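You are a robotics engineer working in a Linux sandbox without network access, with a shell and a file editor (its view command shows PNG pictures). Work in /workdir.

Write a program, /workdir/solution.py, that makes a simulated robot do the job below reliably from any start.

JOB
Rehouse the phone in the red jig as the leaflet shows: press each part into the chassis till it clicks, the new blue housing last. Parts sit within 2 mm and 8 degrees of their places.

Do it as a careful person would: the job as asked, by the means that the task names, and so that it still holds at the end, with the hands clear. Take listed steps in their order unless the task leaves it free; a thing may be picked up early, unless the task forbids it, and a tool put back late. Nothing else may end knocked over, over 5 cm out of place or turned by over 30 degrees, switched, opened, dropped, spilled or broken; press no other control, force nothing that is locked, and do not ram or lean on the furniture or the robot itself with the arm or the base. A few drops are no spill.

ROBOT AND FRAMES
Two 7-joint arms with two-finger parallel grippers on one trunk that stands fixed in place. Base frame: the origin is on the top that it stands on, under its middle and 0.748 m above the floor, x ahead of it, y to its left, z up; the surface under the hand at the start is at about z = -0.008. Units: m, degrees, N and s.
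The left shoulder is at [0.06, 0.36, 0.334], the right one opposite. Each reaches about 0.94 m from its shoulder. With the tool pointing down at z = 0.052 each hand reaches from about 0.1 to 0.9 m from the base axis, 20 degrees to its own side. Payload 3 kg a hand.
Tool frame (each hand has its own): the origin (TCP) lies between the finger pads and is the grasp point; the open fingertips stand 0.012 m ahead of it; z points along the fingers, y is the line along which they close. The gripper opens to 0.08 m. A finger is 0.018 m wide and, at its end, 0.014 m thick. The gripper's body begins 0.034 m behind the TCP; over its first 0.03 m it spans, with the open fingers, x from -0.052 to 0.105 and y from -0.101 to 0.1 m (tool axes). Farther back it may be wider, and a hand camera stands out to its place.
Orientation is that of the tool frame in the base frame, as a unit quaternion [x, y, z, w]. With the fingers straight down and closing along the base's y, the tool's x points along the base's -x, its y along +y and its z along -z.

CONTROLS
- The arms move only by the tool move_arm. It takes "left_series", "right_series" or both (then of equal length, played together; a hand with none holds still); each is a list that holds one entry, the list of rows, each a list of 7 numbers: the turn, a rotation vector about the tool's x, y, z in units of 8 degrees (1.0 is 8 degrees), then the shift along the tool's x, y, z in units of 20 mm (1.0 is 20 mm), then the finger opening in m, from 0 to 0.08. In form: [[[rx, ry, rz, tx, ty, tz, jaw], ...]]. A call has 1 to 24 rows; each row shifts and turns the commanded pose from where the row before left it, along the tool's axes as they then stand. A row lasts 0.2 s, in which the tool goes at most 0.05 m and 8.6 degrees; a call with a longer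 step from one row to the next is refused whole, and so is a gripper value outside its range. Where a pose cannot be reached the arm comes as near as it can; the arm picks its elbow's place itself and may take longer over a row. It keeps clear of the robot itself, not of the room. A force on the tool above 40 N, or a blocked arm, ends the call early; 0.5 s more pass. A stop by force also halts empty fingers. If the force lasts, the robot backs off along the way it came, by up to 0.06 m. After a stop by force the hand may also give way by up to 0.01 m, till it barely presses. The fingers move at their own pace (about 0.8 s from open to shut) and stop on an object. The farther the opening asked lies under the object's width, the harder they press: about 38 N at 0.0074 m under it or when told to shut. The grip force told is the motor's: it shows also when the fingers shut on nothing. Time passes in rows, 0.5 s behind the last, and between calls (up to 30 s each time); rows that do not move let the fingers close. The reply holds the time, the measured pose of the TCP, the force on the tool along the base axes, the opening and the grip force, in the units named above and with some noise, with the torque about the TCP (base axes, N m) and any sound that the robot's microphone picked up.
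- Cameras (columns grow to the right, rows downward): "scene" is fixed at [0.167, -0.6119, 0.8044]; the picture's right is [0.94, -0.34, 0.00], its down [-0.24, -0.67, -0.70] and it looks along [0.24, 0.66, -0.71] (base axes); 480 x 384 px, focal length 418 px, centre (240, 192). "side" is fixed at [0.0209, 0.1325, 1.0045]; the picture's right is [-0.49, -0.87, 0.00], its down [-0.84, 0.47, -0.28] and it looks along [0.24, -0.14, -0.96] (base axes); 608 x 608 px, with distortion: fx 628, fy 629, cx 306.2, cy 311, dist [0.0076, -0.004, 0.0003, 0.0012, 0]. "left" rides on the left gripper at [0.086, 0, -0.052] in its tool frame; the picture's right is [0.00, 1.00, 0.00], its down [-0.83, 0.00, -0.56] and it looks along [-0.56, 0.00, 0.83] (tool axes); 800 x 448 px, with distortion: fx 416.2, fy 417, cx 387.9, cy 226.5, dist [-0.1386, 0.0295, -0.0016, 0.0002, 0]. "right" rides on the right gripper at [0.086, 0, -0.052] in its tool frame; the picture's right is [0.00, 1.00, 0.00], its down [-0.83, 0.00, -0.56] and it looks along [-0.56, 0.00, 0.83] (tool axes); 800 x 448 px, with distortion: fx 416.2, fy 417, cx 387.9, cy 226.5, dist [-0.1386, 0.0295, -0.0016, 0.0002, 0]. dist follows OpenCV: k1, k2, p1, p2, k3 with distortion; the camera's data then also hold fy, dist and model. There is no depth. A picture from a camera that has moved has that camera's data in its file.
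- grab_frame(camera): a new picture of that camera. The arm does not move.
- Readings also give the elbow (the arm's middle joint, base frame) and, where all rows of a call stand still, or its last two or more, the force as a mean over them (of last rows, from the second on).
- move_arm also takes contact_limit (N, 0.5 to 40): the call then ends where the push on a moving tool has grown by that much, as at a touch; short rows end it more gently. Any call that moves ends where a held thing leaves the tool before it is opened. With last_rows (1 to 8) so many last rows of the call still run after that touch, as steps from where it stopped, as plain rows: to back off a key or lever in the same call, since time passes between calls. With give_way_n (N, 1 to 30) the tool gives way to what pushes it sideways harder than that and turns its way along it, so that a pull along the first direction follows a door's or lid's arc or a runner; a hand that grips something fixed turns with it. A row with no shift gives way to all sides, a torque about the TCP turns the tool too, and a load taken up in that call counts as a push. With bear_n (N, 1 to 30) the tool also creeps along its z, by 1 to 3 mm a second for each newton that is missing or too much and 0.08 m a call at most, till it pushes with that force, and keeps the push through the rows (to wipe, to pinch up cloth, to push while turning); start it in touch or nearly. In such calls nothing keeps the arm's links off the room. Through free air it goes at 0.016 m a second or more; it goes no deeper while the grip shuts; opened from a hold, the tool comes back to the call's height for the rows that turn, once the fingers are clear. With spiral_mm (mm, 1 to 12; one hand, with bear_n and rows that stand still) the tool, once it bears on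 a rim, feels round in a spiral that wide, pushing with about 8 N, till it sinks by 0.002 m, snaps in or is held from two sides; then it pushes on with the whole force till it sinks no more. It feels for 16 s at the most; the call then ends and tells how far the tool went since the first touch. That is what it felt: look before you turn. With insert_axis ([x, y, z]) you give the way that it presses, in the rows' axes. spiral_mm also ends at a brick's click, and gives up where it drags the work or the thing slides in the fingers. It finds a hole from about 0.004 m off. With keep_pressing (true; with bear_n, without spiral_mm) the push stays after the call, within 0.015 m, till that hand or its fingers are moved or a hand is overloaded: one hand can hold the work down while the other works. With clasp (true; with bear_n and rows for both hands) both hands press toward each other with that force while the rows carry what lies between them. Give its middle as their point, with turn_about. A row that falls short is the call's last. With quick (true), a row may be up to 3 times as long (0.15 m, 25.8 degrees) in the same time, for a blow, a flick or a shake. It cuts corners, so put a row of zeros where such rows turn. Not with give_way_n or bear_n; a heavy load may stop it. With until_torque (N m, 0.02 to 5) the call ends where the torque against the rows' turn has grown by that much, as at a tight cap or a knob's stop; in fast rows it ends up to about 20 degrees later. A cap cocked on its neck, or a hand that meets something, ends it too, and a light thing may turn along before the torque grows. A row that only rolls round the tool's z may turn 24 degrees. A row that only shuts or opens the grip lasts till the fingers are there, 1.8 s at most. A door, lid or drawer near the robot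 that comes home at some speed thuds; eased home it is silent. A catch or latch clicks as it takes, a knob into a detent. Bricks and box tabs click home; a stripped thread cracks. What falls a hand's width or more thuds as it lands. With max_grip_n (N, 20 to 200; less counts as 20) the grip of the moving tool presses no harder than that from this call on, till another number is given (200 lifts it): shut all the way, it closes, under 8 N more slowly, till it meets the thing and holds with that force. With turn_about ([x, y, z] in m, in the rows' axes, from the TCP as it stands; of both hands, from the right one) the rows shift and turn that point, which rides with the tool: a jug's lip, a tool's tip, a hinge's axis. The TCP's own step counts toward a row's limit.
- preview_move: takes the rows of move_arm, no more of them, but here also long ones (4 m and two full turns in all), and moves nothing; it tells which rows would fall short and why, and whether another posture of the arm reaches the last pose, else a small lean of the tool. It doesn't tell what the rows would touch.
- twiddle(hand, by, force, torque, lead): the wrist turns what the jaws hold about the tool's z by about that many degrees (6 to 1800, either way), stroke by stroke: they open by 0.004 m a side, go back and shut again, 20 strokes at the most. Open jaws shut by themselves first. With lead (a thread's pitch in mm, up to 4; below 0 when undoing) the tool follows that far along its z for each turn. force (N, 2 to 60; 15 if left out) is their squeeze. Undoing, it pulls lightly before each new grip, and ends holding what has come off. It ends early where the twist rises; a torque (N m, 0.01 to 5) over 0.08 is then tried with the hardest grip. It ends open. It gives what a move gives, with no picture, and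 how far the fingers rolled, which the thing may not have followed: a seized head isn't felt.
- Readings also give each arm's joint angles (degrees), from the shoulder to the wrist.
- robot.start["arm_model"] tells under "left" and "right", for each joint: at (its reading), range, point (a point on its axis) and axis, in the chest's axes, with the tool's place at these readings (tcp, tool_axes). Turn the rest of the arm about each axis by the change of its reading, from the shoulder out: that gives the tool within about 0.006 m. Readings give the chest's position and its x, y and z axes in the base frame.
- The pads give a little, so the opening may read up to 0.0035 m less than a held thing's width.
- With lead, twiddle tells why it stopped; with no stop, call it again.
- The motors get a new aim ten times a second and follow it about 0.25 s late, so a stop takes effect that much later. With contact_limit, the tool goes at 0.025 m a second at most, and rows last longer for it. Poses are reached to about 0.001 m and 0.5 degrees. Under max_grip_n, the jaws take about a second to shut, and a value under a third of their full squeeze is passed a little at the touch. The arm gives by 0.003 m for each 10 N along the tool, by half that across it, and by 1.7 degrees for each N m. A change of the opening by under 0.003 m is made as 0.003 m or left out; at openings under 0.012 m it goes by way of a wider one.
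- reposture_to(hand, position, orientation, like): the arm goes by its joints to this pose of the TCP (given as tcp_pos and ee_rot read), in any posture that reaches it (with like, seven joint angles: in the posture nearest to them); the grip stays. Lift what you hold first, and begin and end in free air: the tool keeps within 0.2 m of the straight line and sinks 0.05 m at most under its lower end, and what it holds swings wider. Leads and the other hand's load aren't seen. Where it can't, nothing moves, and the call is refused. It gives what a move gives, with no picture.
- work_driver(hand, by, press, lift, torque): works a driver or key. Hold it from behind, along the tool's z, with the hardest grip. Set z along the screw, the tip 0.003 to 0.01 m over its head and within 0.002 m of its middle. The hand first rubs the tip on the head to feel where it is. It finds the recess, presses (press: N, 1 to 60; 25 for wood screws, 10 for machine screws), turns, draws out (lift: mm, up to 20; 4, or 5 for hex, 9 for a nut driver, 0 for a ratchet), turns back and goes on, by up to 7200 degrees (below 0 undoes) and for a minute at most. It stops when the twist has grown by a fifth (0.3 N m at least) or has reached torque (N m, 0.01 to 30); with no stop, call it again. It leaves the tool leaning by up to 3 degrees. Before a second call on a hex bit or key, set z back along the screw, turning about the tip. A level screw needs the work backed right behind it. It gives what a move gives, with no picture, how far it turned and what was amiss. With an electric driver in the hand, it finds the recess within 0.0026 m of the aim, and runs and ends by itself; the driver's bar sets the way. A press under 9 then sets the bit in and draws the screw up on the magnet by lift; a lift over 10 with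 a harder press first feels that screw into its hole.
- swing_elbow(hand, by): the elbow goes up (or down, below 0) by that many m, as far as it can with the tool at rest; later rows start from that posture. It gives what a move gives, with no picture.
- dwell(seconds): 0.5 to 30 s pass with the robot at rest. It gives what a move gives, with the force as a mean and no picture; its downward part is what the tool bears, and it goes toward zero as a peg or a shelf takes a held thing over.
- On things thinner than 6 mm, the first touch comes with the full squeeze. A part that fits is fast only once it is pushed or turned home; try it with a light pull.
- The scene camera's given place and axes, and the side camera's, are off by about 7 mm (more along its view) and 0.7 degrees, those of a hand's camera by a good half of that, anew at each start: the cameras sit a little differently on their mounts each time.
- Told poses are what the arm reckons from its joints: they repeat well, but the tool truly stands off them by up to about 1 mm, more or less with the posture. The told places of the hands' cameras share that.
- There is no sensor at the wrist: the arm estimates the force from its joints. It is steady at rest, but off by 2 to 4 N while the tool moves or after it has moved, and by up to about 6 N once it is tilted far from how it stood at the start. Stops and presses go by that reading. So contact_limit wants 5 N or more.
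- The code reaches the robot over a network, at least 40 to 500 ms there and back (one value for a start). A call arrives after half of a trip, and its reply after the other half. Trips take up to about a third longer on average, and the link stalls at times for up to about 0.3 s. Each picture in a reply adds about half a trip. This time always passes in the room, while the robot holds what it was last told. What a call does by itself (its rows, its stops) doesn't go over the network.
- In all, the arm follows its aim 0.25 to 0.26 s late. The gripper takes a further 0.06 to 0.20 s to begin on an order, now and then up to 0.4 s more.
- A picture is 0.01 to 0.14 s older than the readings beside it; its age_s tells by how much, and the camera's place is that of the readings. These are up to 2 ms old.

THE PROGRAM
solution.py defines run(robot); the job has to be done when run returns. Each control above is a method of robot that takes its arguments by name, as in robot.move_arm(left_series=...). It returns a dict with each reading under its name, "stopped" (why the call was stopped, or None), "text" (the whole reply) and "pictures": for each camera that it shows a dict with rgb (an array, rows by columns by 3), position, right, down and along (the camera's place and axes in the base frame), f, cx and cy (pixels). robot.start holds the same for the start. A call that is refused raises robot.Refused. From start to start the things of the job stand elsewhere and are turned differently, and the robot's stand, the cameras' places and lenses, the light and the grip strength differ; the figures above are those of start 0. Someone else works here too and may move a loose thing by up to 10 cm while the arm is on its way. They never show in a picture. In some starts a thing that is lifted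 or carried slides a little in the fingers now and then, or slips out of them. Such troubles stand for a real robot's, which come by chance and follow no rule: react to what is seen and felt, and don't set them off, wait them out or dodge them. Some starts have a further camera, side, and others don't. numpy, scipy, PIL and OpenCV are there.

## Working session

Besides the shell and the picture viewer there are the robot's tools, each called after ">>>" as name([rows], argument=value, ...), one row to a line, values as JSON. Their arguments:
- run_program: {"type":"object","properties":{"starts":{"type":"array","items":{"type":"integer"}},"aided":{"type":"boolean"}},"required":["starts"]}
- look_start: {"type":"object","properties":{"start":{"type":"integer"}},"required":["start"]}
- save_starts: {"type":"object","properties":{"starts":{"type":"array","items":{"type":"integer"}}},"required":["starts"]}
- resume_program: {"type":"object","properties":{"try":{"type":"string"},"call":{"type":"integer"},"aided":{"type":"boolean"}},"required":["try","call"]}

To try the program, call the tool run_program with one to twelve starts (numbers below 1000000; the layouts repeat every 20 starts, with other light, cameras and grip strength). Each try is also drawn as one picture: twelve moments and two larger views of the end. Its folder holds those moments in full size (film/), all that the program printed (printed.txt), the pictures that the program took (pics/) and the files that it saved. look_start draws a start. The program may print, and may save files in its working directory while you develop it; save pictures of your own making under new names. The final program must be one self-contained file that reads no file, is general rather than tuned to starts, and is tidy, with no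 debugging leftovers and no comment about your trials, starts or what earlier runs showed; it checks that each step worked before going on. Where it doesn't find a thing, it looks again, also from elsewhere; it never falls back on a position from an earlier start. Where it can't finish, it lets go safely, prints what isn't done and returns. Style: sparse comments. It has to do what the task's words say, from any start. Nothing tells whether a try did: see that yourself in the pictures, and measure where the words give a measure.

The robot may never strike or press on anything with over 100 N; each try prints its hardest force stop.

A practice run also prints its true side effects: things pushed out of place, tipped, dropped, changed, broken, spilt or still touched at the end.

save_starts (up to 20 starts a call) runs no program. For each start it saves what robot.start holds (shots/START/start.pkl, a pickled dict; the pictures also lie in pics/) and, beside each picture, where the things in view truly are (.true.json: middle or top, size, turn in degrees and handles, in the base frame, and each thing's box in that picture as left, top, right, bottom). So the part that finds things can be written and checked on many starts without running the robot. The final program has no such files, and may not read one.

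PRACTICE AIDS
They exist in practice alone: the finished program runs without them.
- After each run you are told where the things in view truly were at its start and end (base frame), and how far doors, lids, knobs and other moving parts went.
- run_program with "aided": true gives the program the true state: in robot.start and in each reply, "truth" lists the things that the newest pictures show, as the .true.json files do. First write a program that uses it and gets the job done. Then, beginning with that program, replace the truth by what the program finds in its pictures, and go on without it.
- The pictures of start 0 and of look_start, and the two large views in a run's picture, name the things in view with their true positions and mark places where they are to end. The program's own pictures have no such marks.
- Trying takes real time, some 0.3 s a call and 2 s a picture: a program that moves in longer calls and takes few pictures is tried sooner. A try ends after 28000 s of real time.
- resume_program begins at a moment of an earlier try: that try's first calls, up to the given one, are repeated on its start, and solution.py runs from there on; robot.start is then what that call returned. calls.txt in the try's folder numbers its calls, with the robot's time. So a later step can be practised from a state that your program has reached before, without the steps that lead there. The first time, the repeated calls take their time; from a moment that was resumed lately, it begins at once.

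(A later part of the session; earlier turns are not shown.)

```bash
cd /workdir && cat build.sh && wc -l src/*.py && cat src/a_head.py src/d_arm.py
```

```text
#!/bin/bash
cd /workdir
if [ "$1" = final ]; then cat src/[a-e]_*.py | grep -v '#D$' > solution.py; else cat src/*.py > solution.py; fi
python3 -m py_compile solution.py && wc -l solution.py
   73 src/a_head.py
  158 src/b_see.py
   92 src/c_models.py
   67 src/c_more.py
  123 src/d_arm.py
  274 src/e_job.py
   15 src/z_trace.py
  802 total
"""Rehouses the phone in the red jig. Lengths are in mm, angles in degrees, poses are 4x4 matrices."""
import re
from collections import namedtuple

import cv2
import numpy as np
from scipy.ndimage import gaussian_filter1d
from scipy.spatial.transform import Rotation

COLOURS = dict(black=(45, 45, 48), metal=(170, 172, 172), white=(195, 195, 192), gold=(195, 150, 55),
               red=(175, 40, 38), orange=(195, 110, 45), green=(55, 110, 85), navy=(50, 62, 105),
               blue=(40, 88, 195), yellow=(205, 165, 30), teal=(48, 118, 128))

# What a part looks like from above, layer on layer. x is to the right, y toward the phone's top, z up from its foot:
# (colour, colour around it, x, y, width, length, corner radius, foot z, top z)
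LOOKS = {
    'socket board': [('green', None, 0, 0, 51.5, 11.1, 5.55, .7, 1.1), ('metal', 'green', 0, -1.7, 8, 7.5, 0, 3.8, 3.8),
                     ('white', 'green', 21, 1, 5, 4, 0, 1.8, 1.8)],
    'logic board': [('navy', None, 0, 0, 51.4, 27, 1.8, .8, 1), ('metal', 'navy', -6, 0, 20.9, 16.9, 0, 3.75, 3.75),
                    ('white', 'navy', 21, -9, 6, 5, 0, 1.8, 1.8)],
    'jack': [('white', None, 0, 0, 8, 10, 0, .2, 5), ('gold', 'white', -2, 0, 1, 6, 0, 5.15, 5.15),
             ('gold', 'white', 2, 0, 1, 6, 0, 5.15, 5.15)],
    'earpiece': [('black', None, 0, 0, 14, 10, 0, .4, 4.3), ('gold', 'black', 0, 0, 12.1, 8.1, 1.2, 4.6, 4.6),
                 ('black', 'gold', 0, 0, 8.8, 2.9, 1.45, 4.7, 4.7)],
    'camera': [('metal', None, 0, 0, 10, 10, 0, 5, 5), ('black', 'metal', 0, 0, 8.2, 8.2, 4.1, 5.2, 6.7)],
    'loudspeaker': [('black', None, 0, 0, 28, 10, 0, .4, 4.8), ('metal', 'black', 0, 0, 15.1, 8.1, 1.2, 5, 5)]
    + [('black', 'metal', x, 0, .9, 5, 0, 5.1, 5.1) for x in (-4, -2, 0, 2, 4)],
    'motor': [('metal', None, 0, 0, 9.8, 9.8, 4.9, 3.9, 3.9), ('red', 'metal', 0, 0, 6.9, 6.9, 3.45, 4.2, 4.2)],
    'link strip': [('orange', None, 0, 0, 9, 79, 0, 3.7, 3.7), ('metal', 'orange', 0, 35.5, 8, 7, 0, 3.85, 3.85),
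                   ('metal', 'orange', 0, -35.5, 8, 7, 0, 3.85, 3.85)],
    'battery': [('white', None, 0, 0, 40, 48, 1.7, .6, 5.3), ('yellow', 'white', 0, 19.5, 38.3, 7.2, 0, 5.8, 5.8)],
    'shield': [('black', None, 0, 0, 51.4, 27, 1.7, 4.7, 4.7), ('orange', 'black', 0, 9.55, 46.1, 4.1, 0, 5, 5),
               ('white', 'black', -17, -5, 8.15, 8.15, 0, 5, 5)],
    'housing': [('blue', None, 0, 0, 57.8, 122.9, 8.2, -.3, 7.6), ('white', 'blue', -17, 51, 13.1, 13.1, 6.55, 8.6, 8.6),
                ('black', 'white', -17, 51, 9.5, 9.5, 4.75, 8.6, 8.6)],
}

# seat: in the chassis's frame; grip: where the fingertips go, in the part's frame; press: a point on its top;
# jaws: the gripped width for each turn of the hand against the part.
Part = namedtuple('Part', 'seat grip press jaws')


def boxy(width, length=None):
    return {turn: size for turn, size in zip((-180, -90, 0, 90, 180), (width, length) * 3) if size}


def circular(width):
    return dict.fromkeys(range(-180, 181, 5), width)


PARTS = {  # in the leaflet's order
    'socket board': Part((0, -52.7, 2.95), (0, -1.7, 1.8), (0, -1.7, 3.9), boxy(8.8, 7.5)),
    'logic board': Part((0, 30.57, 2.95), (-6, 0, 2.3), (-2, 0, 4.1), boxy(21, 17)),
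    'earpiece': Part((0, 51.12, 2.95), (0, 0, 1.6), (0, 0, 4.6), boxy(14, 10)),
    'jack': Part((17, 51.12, 2.95), (0, 0, 2.5), (1, 0, 5.1), boxy(8, 10)),
    'camera': Part((-17, 51.12, 2.95), (0, 0, 4.7), (0, 0, 6.8), circular(8.4)),
    'motor': Part((-20.75, -40.07, 2.95), (0, 0, 1.6), (0, 0, 4.1), circular(9.8)),
    'loudspeaker': Part((.3, -40.07, 2.95), (0, 0, 2.2), (0, 0, 4.9), boxy(28, 10)),
    'link strip': Part((21, -15.1, 3.3), (0, 0, 1.5), (0, 0, 3.8), boxy(9)),
    'battery': Part((-5.7, -9, 2.95), (0, 0, 3), (0, 0, 5.7), boxy(40, 48)),
    'shield': Part((0, 30.57, 4), (0, 0, 2.2), (0, 0, 5), boxy(51.4, 27)),
    'housing': Part((0, 0, 2.95), (0, 0, 3), (0, 0, 8.4), boxy(58)),
}
TIP = 12  # from the tool's centre to the fingertips
PEDESTAL = 3.7  # from the jig's plate up to the feet of the parts on the mats


class Trouble(Exception):
    """A step did not work."""


class Lost(Trouble):
    """A thing is not where it was."""


def above(T, x=0., y=0., z=0., turn=0., pitch=0.):
    """The tool with its fingertips at a point of T, closing along T's x, its camera on the side of T's -y."""
    return T @ pose(x, y, z, 90 + turn, pitch) @ pose(z=TIP) @ np.diag([-1., 1, -1, 1])


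def between(A, B, share):
    T = np.eye(4)
    T[:3, :3] = A[:3, :3] @ Rotation.from_rotvec(share * stride(A, B)[0], degrees=True).as_matrix()
    T[:3, 3] = A[:3, 3] + np.round(share * (B[:3, 3] - A[:3, 3]), 1)
    return T


def stride(A, B):
    """The turn and the shift from A to B, in A's axes."""
    T = inv(A) @ B
    return Rotation.from_matrix(T[:3, :3]).as_rotvec(degrees=True), T[:3, 3]


class Arm:
    def __init__(self, robot, name):
        self.robot, self.name, self.side = robot, name, 1 if name == 'left' else -1
        self.base = np.array(robot.start['arm_model'][name]['point'][0][:2]) * 1000
        self.mount, self.told_mounts, self.clicked = np.eye(4), [], False
        self.dice = np.random.default_rng(0)
        self.read(robot.start)
        self.aim, self.jaw = self.at, 80

    def read(self, reply):
        self.at = pose(*np.array(reply[self.name + '_tcp_pos']) * 1000)
        self.at[:3, :3] = Rotation.from_quat(reply[self.name + '_ee_rot']).as_matrix()
        self.gap = reply[self.name + '_finger_gap'] * 1000
        self.force = np.array(reply[self.name + '_ft_force'])
        self.clicked |= bool(re.search('heard.*(snap|click)', reply['text']))
        self.reply = reply; trace_reply(self, reply)  #D

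    def series(self, poses):
        steps = [stride(A, B) for A, B in zip(poses, poses[1:])]
        return {self.name + '_series': [[np.r_[turn / 8, shift / 20, self.jaw / 1000].tolist() for turn, shift in steps]]}

    def play(self, *targets, jaw=None, rest=0, step=40):
        """Aims at the targets in turn, in straight lines. Tells whether the arm was free to follow."""
        self.jaw = self.jaw if jaw is None else float(np.clip(jaw, 0, 80))
        poses = [self.aim]
        for target in targets:
            start = poses[-1]
            turn, shift = map(np.linalg.norm, stride(start, target))
            n = max(1, int(np.ceil(max(turn / 8, shift / step) - .02)))
            poses += [between(start, target, (i + 1) / n) for i in range(n)]
        poses += poses[-1:] * rest
        for i in range(0, len(poses) - 1, 24):
            reply = self.robot.move_arm(max_grip_n=20, **self.series(poses[i:i + 25]))
            self.read(reply)
            self.aim = poses[i:i + 25][-1]
            if reply['stopped'] or re.search('measured one|out of reach', reply['text']):
                self.aim = self.at
                return False
        return True

    def arrived(self):
        turn, shift = map(np.linalg.norm, stride(self.aim, self.at))
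        return turn < 1.2 and shift < 1.6

    def move(self, *targets, jaw=None, rest=2, step=40):
        """Moves through free air. After a touch the robot may have changed its own aim, which is made up for here."""
        free = self.play(*targets, jaw=jaw, rest=rest, step=step)
        for _ in range(3):
            if free and not self.arrived():
                trace('  late', stride(self.aim, self.at), self.force)  #D
                free = self.play(rest=1)
            if free and self.arrived():
                return
            if not free or np.linalg.norm(self.force) > 10:
                break
            trace('  RESYNC', stride(self.aim, self.at), self.force)  #D
            self.aim = self.at
            free = self.play(targets[-1], rest=2, step=5)
        raise Trouble(f'the {self.name} arm was stopped')

    def swing(self, target):
        """Poses on an arc round the arm's own foot."""
        (r0, a0), (r1, a1) = ((np.hypot(x, y), np.arctan2(y, x)) for x, y in (T[:2, 3] - self.base for T in (self.aim, target)))
        poses = []
        for share in np.linspace(0, 1, int(abs(a1 - a0) / .4) + 2)[1:]:
            angle = a0 + share * (a1 - a0)
            poses.append(between(self.aim, target, share))
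            poses[-1][:2, 3] = self.base + (r0 + share * (r1 - r0)) * np.array([np.cos(angle), np.sin(angle)])
        return poses

    def settle(self, target, within, tries=6):
        """The arm lands a little differently each time: tries till x, y, z and yaw are within their bounds."""
        bias = np.zeros(6)
        for i in range(tries):
            miss = numbers(inv(self.at @ pose(z=TIP)) @ target @ pose(z=TIP))
            if np.all(abs(miss[:4]) <= np.multiply(within, 1 + i / tries)) or self.force[2] > 4:
                break
            bias += .4 * np.clip(miss, -1, 1)
            if not self.play(target @ pose(*bias + self.dice.uniform(-1, 1, 6) * [.2, .2, .1, .05, .15, .15])):
                raise Trouble(f'the {self.name} arm was stopped')
        trace('   settle', i, miss)  #D

    def grip(self, jaw):
        for _ in range(4):
            before = self.gap
            if self.play(jaw=jaw, rest=1) and (abs(self.gap - self.jaw) < 1 or abs(self.gap - before) < .5):
                break

    def reaches(self, *targets):
        try:
            text = self.robot.preview_move(**self.series([self.aim, *targets]))['text']
        except self.robot.Refused:
            return False
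        if 'every row' not in text: trace('  preview', text)  #D
        return 'every row is in reach' in text

    def look(self):
        picture = self.robot.grab_frame(camera=self.name)['pictures'][self.name]
        view = View(picture, self.mount, gap=self.gap)
        self.told_mounts.append(numbers(inv(self.at) @ view.told))
        view.hand = view.told @ inv(pose(*np.median(self.told_mounts, 0)))
        trace_view(self, view, picture)  #D
        return view
```

```bash
cd /workdir && cat src/e_job.py src/z_trace.py
```

```text
class Job:
    def __init__(self, robot):
        self.robot = robot
        self.arms = [Arm(robot, 'right'), Arm(robot, 'left')]
        self.arm = None
        self.chassis, self.chassis_for = None, {}
        self.places, self.done = {}, []
        self.obstacles = np.zeros((0, 3))

    def park(self, arm):
        x, y = self.chassis[:2, 3] - arm.base
        angle = np.arctan2(y, x) + arm.side * np.radians(75)
        home = above(pose(*arm.base + 310 * np.array([np.cos(angle), np.sin(angle)]), 330, -90))
        arm.play(pose(z=max(340 - arm.aim[2, 3], 0)) @ arm.aim)
        arm.move(*arm.swing(home), jaw=80)

    def call(self, arm):
        """Gives the work area to one arm, or to none. Each arm has its own slightly different idea of where things are."""
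        if self.arm is not arm:
            if self.arm:
                self.chassis_for[self.arm] = self.chassis
                self.park(self.arm)
            self.arm, self.chassis = arm, self.chassis_for.get(arm, self.chassis)
            if arm:
                arm.move(*arm.swing(above(self.chassis, z=320)))

    def calibrate(self):
        """Finds the chassis, and how the camera sits on the hand, from the fingers and the level jig."""
        arm = self.arm
        arm.move(above(self.chassis, 0, 30, 100, pitch=25), rest=4)
        views = [arm.look()]
        mount, jig = np.eye(4), find_jig(views)
        arm.move(above(jig, 0, 25, 68), jaw=20, rest=5)
        views.append(arm.look())

        def scene(x):
            items = []
            for view, drift in zip(views, (np.eye(4), pose(*x[10:16]))):
                to_camera = inv(view.told @ mount @ pose(*x[:6]))
                items += [(view, model, to_camera @ jig @ pose(*x[6:10]) @ drift, True) for model in models]
                items += [(view, model, to_camera @ view.hand @ pose(8.85, side * view.gap / 2, 0, 90, 0, 90), False)
                          for side, model in FINGERS.items()]
            return items

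        for models, radii in ([JIG], (40, 20, 10, 5)), ([JIG, CHASSIS], (3, 2)), ([CHASSIS], (2, 1.5)):
            x, count = fit(scene, [3] * 3 + [.4] * 3 + [5] * 4 + [.1] * 3 + [.02] * 3, radii)
            mount, jig = mount @ pose(*x[:6]), jig @ pose(*x[6:10])
        trace('calib', arm.name, numbers(mount), numbers(jig), x[10:], count[:, 0] / count[:, 1])  #D
        arm.mount, self.chassis = mount, jig

    def survey(self):
        self.chassis = find_jig([View(picture) for picture in self.robot.start['pictures'].values()])
        for arm in self.arms:
            self.park(arm)
        mats = []
        for arm in self.arms:
            self.call(arm)
            self.calibrate()
            arm.play(above(self.chassis, z=190), jaw=80)
            views = []
            for side in 130, 200:
                arm.move(above(self.chassis, -side * arm.side, 25, 290, pitch=28), rest=3)
                views.append(arm.look())
            points = relief(*views)
            self.obstacles = np.vstack([self.obstacles, points[abs(points[:, 2] - self.chassis[2, 3] - 70) < 35]])
            yaw = numbers(self.chassis)[3]
            mats += [(views[1], pose(*mat[:3, 3], yaw + wrap(numbers(mat)[3] - yaw, 90)))
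                     for mat, width, _ in patches(views[1], 'teal', self.chassis[2, 3] + PEDESTAL) if width > 100]
        for name in sorted(PARTS, key=lambda name: -np.prod(LOOKS[name][0][4:6])):
            found = [spot(view, name, mat, 110, 20, self.places) for view, mat in mats]
            score, self.places[name] = max(found, key=lambda f: f[0], default=(0, self.chassis))
            trace('  spot', name, round(score, 2), numbers(self.places[name])[:4])  #D

    def search(self, name):
        """Looks for a part round its last known place, farther and farther."""
        arm = self.arm
        last = pose(*self.places[name][:2, 3], self.chassis[2, 3], numbers(self.chassis)[3])
        found = []
        for x, y, z in (0, 20, 110), (0, 25, 200), (-130, 25, 200), (130, 25, 200), (0, -90, 200), (0, 25, 290):
            lookout = above(last, x, y, z, pitch=28)
            if arm.reaches(lookout):
                arm.move(lookout, jaw=80, rest=3)
                view = arm.look()
                grounds = COLOURS['teal'], COLOURS['red'], np.median(view.image, (0, 1))
                found.append(spot(view, name, last @ pose(x, y - 25), z, 180, self.places, grounds))
                trace('  search', (x, y, z), round(found[-1][0], 2), numbers(found[-1][1])[:4])  #D
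                if found[-1][0] > .6:
                    break
        _, self.places[name] = max(found, key=lambda f: f[0], default=(0, last))

    def crowding(self, hand):
        """How far the things around reach into the room that the gripper's body and its camera need."""
        x, y, z = apply(inv(hand), self.obstacles).T
        depth = np.maximum(np.minimum(30 - abs(x), 108 - abs(y)), np.minimum(55 - abs(x - 55), 60 - abs(y)))
        return np.sort(np.r_[np.zeros(30), np.minimum(depth, -28 - z)])[-30:].mean()

    def choose(self, name, tried):
        """Calls an arm that can take a part from its place to its seat. Returns the hand's turn against the part."""
        part, options = PARTS[name], []
        ends = self.places[name], self.chassis @ pose(*part.seat)
        askew = numbers(inv(ends[1]) @ ends[0])[3]
        for arm in self.arms:
            for turn in part.jaws:
                hands = [above(T, *part.grip, turn) for T in ends]
                spans = [np.linalg.norm(hand[:2, 3] - arm.base) for hand in hands]
                cost = sum(map(self.crowding, hands)) + abs(turn) / 60 + abs(turn + askew) / 80 + .5 * (arm is not self.arm)
                cost += max(340 - min(spans), 0) / 20 + max(max(spans) - 750, 0) / 3
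                cost += sum(2 * np.cos(np.radians(turn - old)) ** 2 for old in tried)
                options.append((cost, arm, turn, hands))
        for cost, arm, turn, (grip, seat) in sorted(options, key=lambda option: option[0])[:12]:
            self.call(arm)
            if arm.reaches(above(self.chassis, z=100), pose(z=90) @ grip, grip, seat):
                trace('  choose', arm.name, turn, round(cost, 1))  #D
                return turn
            trace('  noreach', arm.name, turn, round(cost, 1))  #D
        raise Trouble('it is out of reach')

    def sight(self, name, turn):
        """Measures a lying part from high and from low, and leaves the hand over it."""
        arm, part, place = self.arm, PARTS[name], self.places[name]
        grip = above(np.eye(4), *part.grip, turn)
        arm.play(above(self.chassis, z=100), jaw=part.jaws[turn] + 16)
        views, points = [], []
        for back, height in (0, 90), (10, 14):
            arm.move(place @ grip @ pose(back, 0, -height), rest=3)
            views.append(arm.look())
            ground = np.median(views[-1].plan(place, np.add(LOOKS[name][0][4:6], 5), 1)[0], (0, 1))
            score, found = spot(views[-1], name, place, 25, 15, self.places, [ground])
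            old = place  #D
            place, share = locate(views[-1:], EDGES[name], found, [1, 1, .01, 4])
            trace('  view', round(score, 2), numbers(inv(old) @ place)[:4], share)  #D
            if score + share[0] < 1:
                raise Lost('it is not where it was')
            points.append(apply(place, (0, 0, part.press[2])))
        place[:3, 3] = triangulate(views, points) - (0, 0, part.press[2])
        if abs(place[2, 3] - self.chassis[2, 3] - PEDESTAL) < 2:
            place[2, 3], spread = self.chassis[2, 3] + PEDESTAL, .1
        else:
            spread = 1
        self.places[name], share = locate(views, EDGES[name], place, [1, 1, spread, 2], (6, 4, 2.5, 1.5))
        trace('  sight', numbers(self.places[name])[:4], share, 'z over jig %.2f' % (self.places[name][2, 3] - self.chassis[2, 3]))  #D

    def pick(self, name, turn):
        """Grips and lifts a part. Returns its pose in the tool's frame."""
        arm, place, width = self.arm, self.places[name], PARTS[name].jaws[turn]
        grip = above(place, *PARTS[name].grip, turn)
        arm.move(pose(z=7) @ grip, jaw=max(width + 4, 13))
        arm.grip(arm.jaw)
        if not arm.play(grip, step=2):
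            raise Trouble('the fingers did not get down to it')
        arm.settle(grip, [.7, .7, .25, 1])
        before = arm.at
        arm.grip(width - 8)
        trace('  grip gap %.1f' % arm.gap, arm.force, stride(grip, arm.at)[1])  #D
        if abs(arm.gap - width + .5) > 2.5:
            raise Trouble('the fingers missed it')
        return inv(between(before, arm.at, .5)) @ place

    def carry(self, name, held):
        """Takes a held part low over its seat, so that it cannot fall far. Returns its pose in the tool's frame."""
        arm, gap = self.arm, self.arm.gap
        hover = self.chassis @ pose(*PARTS[name].seat[:2], 18) @ inv(held)
        lifted = pose(z=max(hover[2, 3] - arm.at[2, 3], 8)) @ arm.at
        try:
            arm.move(pose(z=3) @ arm.at, lifted, step=6, rest=1)
            arm.move(hover, step=20, rest=3)
        finally:
            self.places[name] = pose(*(arm.at @ held)[:2, 3], self.chassis[2, 3] + PEDESTAL, numbers(arm.at @ held)[3])
        view = arm.look()
        self.track(view, 2)  #D
        found, share = locate_held(view, name, held)
        if arm.gap < gap - 3:
            raise Trouble('it slipped')
        return found if share > .4 else held

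    def lay(self, name, held):
        """Lowers a held part into its pocket, which guides it the last of the way, and lets go."""
        arm = self.arm
        self.places[name] = self.chassis @ pose(*PARTS[name].seat)
        seat = self.places[name] @ inv(held)
        arm.move(pose(z=6) @ seat, step=5, rest=1)
        arm.settle(pose(z=6) @ seat, [.4, .4, .6, np.degrees(.8 / max(LOOKS[name][0][4:6]))])
        arm.play(pose(z=seat[2, 3] + 2.2 - arm.at[2, 3]) @ arm.aim, step=1.5)
        trace('  down', numbers(inv(self.places[name]) @ arm.at @ held), arm.force)  #D
        self.let_go()

    def let_go(self):
        self.arm.grip(max(self.arm.gap + 5, 13))
        self.arm.play(pose(z=14) @ self.arm.aim, step=7)

    def track(self, view, least=.5):
        """The chassis has some play in the jig."""
        found, share = locate([view], phone_edges(self.done), self.chassis, [.5, .5, .02, .3], (5, 3, 2, 1.5))
        trace('  chassis', numbers(inv(self.chassis) @ found)[:4], share)  #D
        if share[0] > least:
            self.chassis = found

    def inspect(self, name):
        """Checks that a part lies in its pocket."""
        self.arm.move(above(self.chassis, 0, 5 + max(PARTS[name].seat[1], 0) * .8, 60), jaw=40, rest=3)
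        view = self.arm.look()
        self.track(view)
        seat = self.chassis @ pose(*PARTS[name].seat) @ pose(z=0 if self.arm.clicked else 1.1)
        found, share = locate([view], EDGES[name], seat, [1, 1, 1e-4, 3], (6, 4, 2.5, 1.5))
        x, y, _, yaw = numbers(inv(seat) @ found)[:4]
        trace('  inspect', numbers(inv(seat) @ found)[:4], share)  #D
        if share[0] < .4 or np.hypot(x, y) > 1.6 or abs(yaw) > 7:
            raise Trouble('it does not lie in its pocket')

    def press(self, name):
        """Presses harder and harder till it clicks. The shut fingers lean a little: flat on flat they judder."""
        arm = self.arm
        point = above(self.chassis @ pose(*PARTS[name].seat), *PARTS[name].press, pitch=-5) @ pose(x=-6)
        arm.move(pose(z=18) @ point, pose(z=5) @ point, jaw=0)
        arm.grip(0)
        arm.play(pose(z=-1) @ point, step=1.2)
        log = [(arm.at[2, 3] - point[2, 3], arm.force[2])]  #D
        for _ in range(20):
            if arm.clicked or arm.force[2] > 31 or arm.at[2, 3] < point[2, 3] - 2:
                break
            arm.play(pose(z=-1.8 if arm.force[2] < 22 else -1) @ arm.aim, step=1)
            log.append((arm.at[2, 3] - point[2, 3], arm.force[2]))  #D
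        trace('  press', ' '.join('/'.join('%.1f' % v for v in l) for l in log), arm.clicked)  #D
        arm.play(pose(z=3) @ point, step=4)
        arm.move(pose(z=15) @ point, step=8)
        if not arm.clicked:
            raise Trouble('it did not click')

    def install(self, name):
        tried = []
        for _ in range(7):
            try:
                turn = self.choose(name, tried)
                self.sight(name, turn)
                tried.append(turn)
                held = self.carry(name, self.pick(name, turn))
                self.arm.clicked = False
                self.lay(name, held)
                self.inspect(name)
                if not self.arm.clicked:
                    self.press(name)
                del self.places[name]
                self.done.append(name)
                return
            except Lost as trouble:
                reason = trouble
                trace('LOST', self.arm.reply['clock'])  #D
                self.search(name)
            except Trouble as trouble:
                reason = trouble
                trace('TROUBLE', trouble, self.arm.reply['clock']); self.arm.look()  #D
                self.let_go()
        raise Trouble(f'{name}: {reason}')

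    def work(self):
        self.survey()
        for name in PARTS:
            trace('==', name, self.arm.reply['clock'])  #D
            self.install(name)
        self.inspect('housing')


def run(robot):
    job = Job(robot)
    try:
        job.work()
        print('The phone is rehoused.')
    except Trouble as trouble:
        print(f'Stopped ({trouble}). Not in place:', ', '.join(name for name in PARTS if name not in job.done))
    finally:  #D
        trace_end()  #D
    job.call(None)


import pickle, sys
np.set_printoptions(precision=2, suppress=True, linewidth=200)
LOG, LINES, CALLS = [], [], [0]
def trace(*a): LINES.append(' '.join(map(str, a)))
def trace_reply(arm, r):
    CALLS[0] += 1
    x = [l for l in r['text'].split('\n') if not l.startswith(('clock', 'left_', 'right_', 'chest', 'left joints', 'right joints', 'head pan', 'stops so far'))]
    if x and r['clock'] > 0: trace('   >>', r['clock'], x, arm.force)
def trace_view(arm, view, picture):
    LOG.append(dict(tag=sys._getframe(2).f_code.co_name, name=sys._getframe(2).f_locals.get('name'), arm=arm.name, pic=picture, hand=view.hand, gap=view.gap, mount=arm.mount, chassis=getattr(sys._getframe(2).f_locals.get('self'), 'chassis', None), t=arm.reply['clock']))
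def trace_end():
    for l in LOG: l['pic'] = dict(l['pic'], rgb=cv2.imencode('.jpg', l['pic']['rgb'], [cv2.IMWRITE_JPEG_QUALITY, 97, cv2.IMWRITE_JPEG_SAMPLING_FACTOR, cv2.IMWRITE_JPEG_SAMPLING_FACTOR_444])[1])
    pickle.dump(LOG, open('log.pkl', 'wb')); open('trace.txt', 'w').write('\n'.join(LINES) + '\n')
```

```bash
cd /workdir && cat src/b_see.py src/c_models.py src/c_more.py
```

```text
def pose(x=0., y=0., z=0., yaw=0., pitch=0., roll=0.):
    T = np.eye(4)
    T[:3, :3] = Rotation.from_euler('ZYX', [yaw, pitch, roll], degrees=True).as_matrix()
    T[:3, 3] = x, y, z
    return T


def numbers(T):
    return np.r_[T[:3, 3], Rotation.from_matrix(T[:3, :3]).as_euler('ZYX', degrees=True)]


def apply(T, points):
    return np.asarray(points, float) @ T[:3, :3].T + T[:3, 3]


def wrap(angle, period=360):
    return (angle + period / 2) % period - period / 2


inv = np.linalg.inv


def contrast(inside, outside):
    """The way the colour changes across an edge; between two bright colours only the hue is dependable."""
    if outside is None:
        return np.zeros(3)
    colours = np.array([COLOURS[inside], COLOURS[outside]], float)
    step = colours[1] - colours[0]
    if colours.max(1).min() > 150:
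        step -= step.mean()
    return step / np.linalg.norm(step)


def line(start, end, normal, foot, top, step, pitch=1.5):
    """Edge samples, a row each: x, y, outward normal, foot z, top z, colour step along the normal (zero: any)."""
    n = max(2, round(np.linalg.norm(np.subtract(end, start)) / pitch))
    xy = np.linspace(start, end, 2 * n + 1)[1::2]
    return np.c_[xy, np.tile([*normal, foot, top, *step], (n, 1))]


def outline(colour, around, x, y, width, length, radius, foot, top):
    step, pitch, rows = contrast(colour, around), np.sqrt(width + length) / 6, []
    half = np.array([width, length]) / 2
    straight = half - max(radius, .4)
    for k, normal in enumerate(np.array([[1, 0], [0, 1], [-1, 0], [0, -1]])):
        across = np.array([-normal[1], normal[0]])
        middle, reach = (x, y) + half * normal, straight * across
        if np.linalg.norm(reach) > .3:
            rows.append(line(middle - reach, middle + reach, normal, foot, top, step, pitch))
        for a in np.linspace(k, k + 1, 2 * round(1.5 * radius / pitch) + 1)[1::2] * np.pi / 2:
            ray = np.array([np.cos(a), np.sin(a)])
            rows.append([[*((x, y) + (half - radius) * (normal + across) + radius * ray), *ray, foot, top, *step]])
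    return np.vstack(rows)


class View:
    """A picture with its camera's model."""

    def __init__(self, picture, mount=None, hand=None, gap=None):
        self.image = picture['rgb'].astype(np.float32)
        self.told = np.eye(4)
        self.told[:3, :3] = Rotation.from_matrix(np.array([picture[k] for k in ('right', 'down', 'along')]).T).as_matrix()
        self.told[:3, 3] = np.array(picture['position']) * 1000
        self.focal = np.array([picture['f'], picture.get('fy', picture['f'])])
        self.centre = np.array([picture['cx'], picture['cy']])
        self.lens = picture.get('dist', np.zeros(5))
        self.hand, self.gap = hand, gap
        self.camera = self.told if mount is None else self.told @ mount

    def pixels(self, points):
        """Where points given in the camera's frame show."""
        xy = np.clip(points[..., :2] / np.maximum(points[..., 2:], 1), -1.6, 1.6)
        x, y = xy[..., 0], xy[..., 1]
        k1, k2, p1, p2, k3 = self.lens
        r = x * x + y * y
        gain = 1 + r * (k1 + r * (k2 + r * k3))
        bent = [x * gain + 2 * p1 * x * y + p2 * (r + 2 * x * x), y * gain + p1 * (r + 2 * y * y) + 2 * p2 * x * y]
        return np.stack(bent, -1) * self.focal + self.centre

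    def shows(self, points, margin=4):
        """Which points, given in the camera's frame, are in the picture and not behind a finger."""
        uv = self.pixels(points)
        inside = np.all((uv > margin) & (uv < np.array(self.image.shape[1::-1]) - 1 - margin), -1)
        if self.hand is not None:
            to_hand = inv(self.hand) @ self.camera
            eye, points = to_hand[:3, 3], apply(to_hand, points)
            for x in (9.5, 3, -3, -9.5):
                share = (eye[0] - x) / np.maximum(eye[0] - points[..., 0], 1e-3)
                hit = eye + (points - eye) * share[..., None]
                side = abs(hit[..., 1]) - self.gap / 2
                inside &= ~((share < 1) & (hit[..., 2] < 13) & (side > -.7) & (side < 17 + np.maximum(-hit[..., 2], 0)))
        return inside

    def plan(self, T, half, grain):
        """The plane z = 0 of T as seen from above, and which of it shows."""
        x, y = np.meshgrid(*(np.arange(-n, n + 1) * grain for n in np.round(np.divide(half, grain))))
        points = apply(inv(self.camera) @ T, np.stack([x, y, 0 * x], -1))
        return cv2.remap(self.image, self.pixels(points).astype(np.float32), None, cv2.INTER_LINEAR,
                         borderMode=cv2.BORDER_REPLICATE), self.shows(points)

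    def edges(self, model, T, radius, hidden=True):
        """Finds the model's edges within radius pixels; T is its pose in the camera's frame."""
        eye = inv(T)[:3, 3]
        facing = ((eye[:2] - model[:, :2]) * model[:, 2:4]).sum(1) > 0
        points = np.c_[model[:, :2], np.where(facing, model[:, 4], model[:, 5])]
        keep = ~np.isnan(points[:, 2])
        if hidden:
            keep &= self.shows(apply(T, np.nan_to_num(points)))
        model, points = model[keep], points[keep]
        if not len(model):
            return points, np.zeros((0, 2)), np.zeros((0, 2)), np.zeros(0)
        outward = np.c_[model[:, 2:4], np.zeros(len(model))]
        uv = self.pixels(apply(T, points))
        along = self.pixels(apply(T, points + .1 * np.cross(outward, [0, 0, 1]))) - uv
        along /= np.linalg.norm(along, axis=1, keepdims=True) + 1e-12
        normal = along[:, ::-1] * [1, -1]
        normal *= np.sign((normal * (self.pixels(apply(T, points + .1 * outward)) - uv)).sum(1, keepdims=True))
        offsets = np.arange(-radius - 2, radius + 2.01, .25)
        rays = uv[:, None] + normal[:, None] * offsets[:, None]
        profile = sum(cv2.remap(self.image, (rays + k * along[:, None]).astype(np.float32), None, cv2.INTER_LINEAR,
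                                borderMode=cv2.BORDER_REPLICATE) for k in (-1, 0, 1)) / 3
        slope = 4 * gaussian_filter1d(profile, 2.8, axis=1, order=1)
        step = model[:, None, 6:9]
        strength = np.where(step.any(2), (slope * step).sum(2), np.linalg.norm(slope, axis=2))
        inner = strength[:, 8:-8]
        peaks = np.where((inner >= strength[:, 7:-9]) & (inner >= strength[:, 9:-7]), inner, 0)
        best = (peaks * (1 - .5 * (offsets[8:-8] / radius) ** 2)).argmax(1)
        rows = np.arange(len(best))
        a, b, c = (strength[rows, best + k] for k in (7, 8, 9))
        offset = offsets[best + 8] + .25 * np.clip(.5 * (a - c) / (a - 2 * b + c - 1e-9), -1, 1)
        return points, uv + normal * offset[:, None], normal, np.clip((peaks[rows, best] - 3) / 5, 0, 1)


def fit(scene, spread, radii):
    """Fits the numbers x, of about the given spread, so that the edges of scene(x) lie on those in the pictures.

    scene(x) lists (view, edge model, pose in the camera's frame, whether fingers can hide it).
    Returns x and, for each entry, how many edge samples matched and how many should show.
    """
    spread = np.array(spread, float)
    x = np.zeros(len(spread))
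    for radius in radii:
        found = [view.edges(model, T, radius, hidden) for view, model, T, hidden in scene(x * spread)]

        def misses(x):
            return [((view.pixels(apply(T, points)) - uv) * normal).sum(1)
                    for (view, _, T, _), (points, uv, normal, _) in zip(scene(x * spread), found)]

        miss = np.concatenate(misses(x))
        slopes = np.array([(np.concatenate(misses(x + d)) - miss) * 1e3 for d in np.eye(len(x)) / 1e3]).T
        trust, step = np.concatenate([f[3] for f in found]), np.zeros(len(x))
        for scale in np.geomspace(radius, max(radius / 5, .4), 6):
            weight = trust / (scale ** 2 + (miss + slopes @ step) ** 2)
            step = -np.linalg.solve(slopes.T * weight @ slopes + np.eye(len(x)), slopes.T * weight @ miss + x)
        x = x + step
    return x * spread, np.array([[(f[3] * (abs(m) < .9)).sum(), len(m)] for f, m in zip(found, misses(x))])


def chassis_edges():
    floor, rib, rim = 2.95, 4.55, 5.5
    to_floor, to_jig = contrast('black', 'metal'), np.array([.7, -.7, 0])
    rows = [line((-10, side * 61.4), (10, side * 61.4), (0, side), 0, 3.5, to_jig, 1) for side in (-1, 1)]
    rows += [line((side * 28.85, -42), (side * 28.85, 42), (side, 0), 0, 3.5, to_jig, 2) for side in (-1, 1)]
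    across = [(-58.6, 1, -19, 19, rim), (-46.81, -1, -24, 14, rib), (-45.37, 1, -12, 13, rib), (-34.78, -1, -12, 13, rib),
              (-33.35, 1, -24, 13, rib), (15.32, -1, -24, 13, rib), (16.75, 1, -24, 14, rib), (44.39, -1, -24, 24, rib)]
    lengthwise = [(-26.06, 1, -31, 42, rim), (26.06, -1, -50, 42, rim), (14.65, -1, -31, 14, rib), (16.03, 1, -44, 15, rib),
                  (-15.45, -1, -43, -36, rib), (-14.04, 1, -43, -36, rib)]
    for left, right in (-22.34, -11.72), (-7.35, 7.35), (12.72, 21.34):
        across += [(45.81, 1, left + 1, right - 1, rib), (56.43, -1, left + 1, right - 1, rib)]
        lengthwise += [(left, 1, 48, 54, rib), (right, -1, 48, 54, rib)]
    rows += [line((a, y), (b, y), (0, side), floor, top, to_floor) for y, side, a, b, top in across]
    rows += [line((x, a), (x, b), (side, 0), floor, top, to_floor) for x, side, a, b, top in lengthwise]
    return np.vstack(rows)


def finger_edges(side):
    """The back and the end of a pad, on the finger's face toward the camera."""
    return np.vstack([line((side * 9.42, -5), (side * 9.42, 8), (side, 0), 0, 0, contrast('black', 'white'), .6),
                      line((side * 2.5, 9.5), (side * 8.5, 9.5), (0, 1), 0, 0, contrast('black', 'white'), .3)])


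FINGERS = {side: finger_edges(side) for side in (-1, 1)}
EDGES = {name: np.vstack([outline(*layer) for layer in layers]) for name, layers in LOOKS.items()}
CHASSIS = chassis_edges()
JIG = outline('red', 'white', 0, 0, 93.4, 158.4, 5, np.nan, 0)
JIG[:, 6:] = -.7, .7, 0


def covers(name, points, margin=0):
    """Which points, given in a part's frame, lie over or under it."""
    return np.all(abs(points[..., :2]) < np.array(LOOKS[name][0][4:6]) / 2 + margin, -1)


def phone_edges(names):
    """The edges of the chassis with these parts in it."""
    model = CHASSIS
    for name in names:
        x, y, z = PARTS[name].seat
        model = np.vstack([model[~covers(name, model[:, :2] - (x, y), 1)], EDGES[name] + [x, y, 0, 0, z, z, 0, 0, 0]])
    return model[model[:, 6:].any(1)]


def template(name, ground, grain):
    half = np.round((np.array(LOOKS[name][0][4:6]) / 2 + 3) / grain).astype(int)
    x, y = np.meshgrid(*(np.arange(-3 * n - 1, 3 * n + 2) * grain / 3 for n in half))
    image = np.full((*x.shape, 3), ground, np.float32)
    for colour, _, cx, cy, width, length, radius, _, _ in LOOKS[name]:
        corner = np.maximum([abs(x - cx) - width / 2 + radius, abs(y - cy) - length / 2 + radius], 0)
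        image[np.hypot(*corner) <= radius] = COLOURS[colour]
    return cv2.GaussianBlur(cv2.resize(image, tuple(2 * half + 1), interpolation=cv2.INTER_AREA), (0, 0), .8)


def spot(view, name, guess, reach, turn, others, grounds=(COLOURS['teal'],)):
    """The best likeness of a part within reach and turn of a guess, off the other parts: (score, pose)."""
    size, top = np.hypot(*LOOKS[name][0][4:6]), LOOKS[name][1][8]
    plane = pose(*numbers(guess)[:4]) @ pose(z=top)
    grain = max((view.camera[2, 3] - plane[2, 3]) / view.focal[0], size / 90, reach / 400)
    image, shown = view.plan(plane, [reach + size / 2 + 5] * 2, grain)
    turn *= name != 'motor'
    side, steps = len(image), int(np.ceil(turn * (size + 8) / 420))
    points = np.dstack([*(np.indices(shown.shape)[::-1] - side // 2) * grain, np.zeros(shown.shape)])
    for other, T in others.items():
        if other != name:
            shown &= ~covers(other, apply(inv(T) @ plane, points))
    best = -1, guess
    for yaw in np.linspace(-turn, turn, 2 * steps + 1):
        M = cv2.getRotationMatrix2D((side // 2, side // 2), yaw, 1)
        turned, valid = (cv2.warpAffine(a, M, (side, side)) for a in (image, shown.astype(np.uint8)))
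        left, up, width, height = cv2.boundingRect(valid)
        turned, valid = (a[up:up + height, left:left + width] for a in (turned, valid))
        for ground in grounds:
            model = template(name, ground, grain)
            rows, columns = model.shape[:2]
            if height < rows or width < columns:
                continue
            inner = np.s_[rows // 2:height - rows // 2, columns // 2:width - columns // 2]
            mean = cv2.blur(turned, (columns, rows))[inner]
            variance = (cv2.blur(turned ** 2, (columns, rows))[inner] - mean ** 2).sum(2)
            tint, expected = model.mean((0, 1)), model.var((0, 1)).sum()
            score = cv2.matchTemplate(turned, model, cv2.TM_CCOEFF) / (rows * columns)
            score /= np.sqrt(expected * np.maximum(variance, expected / 4))
            cosine = mean @ tint / (np.linalg.norm(mean, axis=2) * np.linalg.norm(tint) + 1)
            score = (score - 1.5 * np.maximum(np.arccos(np.minimum(cosine, 1)) - .12, 0)) * valid[inner]
            _, peak, _, (x, y) = cv2.minMaxLoc(score)
            if peak > best[0]:
                shift = np.array([x + left + columns // 2, y + up + rows // 2]) - side // 2
                best = peak, plane @ pose(yaw=yaw) @ pose(*shift * grain, -top)
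    return best


def locate(views, model, guess, spread, radii=(4, 2.5, 1.5)):
    """Refines a pose in the base frame. Returns it and the share of the edges that matched in each view."""
    def scene(x):
        drifts = np.r_[x[4:], 0, 0, 0].reshape(-1, 3)
        return [(v, model, inv(v.camera) @ pose(*drift) @ guess @ pose(*x[:4]), True) for v, drift in zip(views, drifts)]

    x, count = fit(scene, spread + [.05] * 3 * (len(views) - 1), radii)
    return guess @ pose(*x[:4]), count[:, 0] / np.maximum(count[:, 1], 20)


def patches(view, colour, z):
    """The red or teal patches at height z: (pose, width, length)."""
    origin = pose(300, 0, z)
    image, shown = view.plan(origin, (450, 950), 2)
    r, g, b = np.moveaxis(image / (image.sum(2, keepdims=True) + 20), 2, 0)
    mask = shown & (r - g > .15 if colour == 'red' else (np.minimum(g, b) - r > .11) & (abs(g - b) < .09))
    mask = cv2.morphologyEx(mask.astype(np.uint8), cv2.MORPH_CLOSE, np.ones((5, 5)))
    for contour in cv2.findContours(mask, cv2.RETR_EXTERNAL, cv2.CHAIN_APPROX_SIMPLE)[0]:
        (x, y), (width, length), yaw = cv2.minAreaRect(contour)
        if width > length:
            width, length, yaw = length, width, yaw + 90
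        yield origin @ pose(2 * x - 450, 2 * y - 950, 0, wrap(yaw + 90, 180) - 90), 2 * width, 2 * length


def find_jig(views):
    found = [(abs(width - 93) + abs(length - 158), T) for view in views for T, width, length in patches(view, 'red', 5)]
    miss, T = min(found, key=lambda f: f[0], default=(np.inf, None))
    return T if miss < 30 else None


def relief(a, b):
    """Points on what two views show that were taken side by side."""
    if (inv(a.camera) @ b.camera)[0, 3] < 0:
        a, b = b, a
    u, v = np.meshgrid(np.arange(-560, 440), np.arange(-230, 230))
    base = (inv(a.camera) @ b.camera)[:3, 3]
    axes = a.camera[:3, :3] @ Rotation.from_rotvec(np.cross([1, 0, 0], base / base[0])).as_matrix()
    rays = np.stack([u / 420, v / 420, np.ones(u.shape)], -1) @ axes.T
    images = [cv2.remap(view.image, view.pixels(rays @ view.camera[:3, :3]).astype(np.float32), None,
                        cv2.INTER_LINEAR).astype(np.uint8) for view in (a, b)]
    shift = cv2.StereoSGBM_create(32, 128, 5, P1=600, P2=2400, disp12MaxDiff=1, uniquenessRatio=20,
                                  speckleWindowSize=100, speckleRange=1).compute(*images) / 16
    good = (shift > 32) & (abs(cv2.Sobel(images[0], cv2.CV_32F, 1, 0)).max(2) > 60)
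    points = a.camera[:3, 3] + rays[good] * (420 * base[0] / shift[good])[:, None]
    return points[a.shows(apply(inv(a.camera), points)) & b.shows(apply(inv(b.camera), points))]


def triangulate(views, points):
    """Where the lines of sight through the points come closest."""
    eyes = [view.camera[:3, 3] for view in views]
    across = [np.eye(3) - np.outer(p - eye, p - eye) / ((p - eye) @ (p - eye)) for p, eye in zip(points, eyes)]
    return np.linalg.solve(sum(across), sum(A @ eye for A, eye in zip(across, eyes)))


def locate_held(view, name, held):
    """Refines a part's pose in the tool's frame across the line of sight, which is all that one picture tells well."""
    T = inv(view.camera) @ view.hand @ held
    sight = inv(T)[:3, 3] / np.linalg.norm(T[:3, 3])
    level = np.cross(sight, [0, 0, 1]) / np.hypot(*sight[:2])
    across = np.array([level, np.cross(sight, level)])
    fits = [fit(lambda x: [(view, EDGES[name], T @ pose(*x[:2] @ across, x[2]), True)], [.5, spread, 1], radii)
            for spread, radii in ((.5, (5, 3, 2, 1.5)), (2, (16, 10, 5, 3, 1.5)))]
    x, count = max(fits, key=lambda f: f[1][0, 0])
    trace('  held', x[:2] @ across, x[2:], count[:, 0] / count[:, 1])  #D
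    return held @ pose(*x[:2] @ across, x[2]), count[0, 0] / max(count[0, 1], 20)
```

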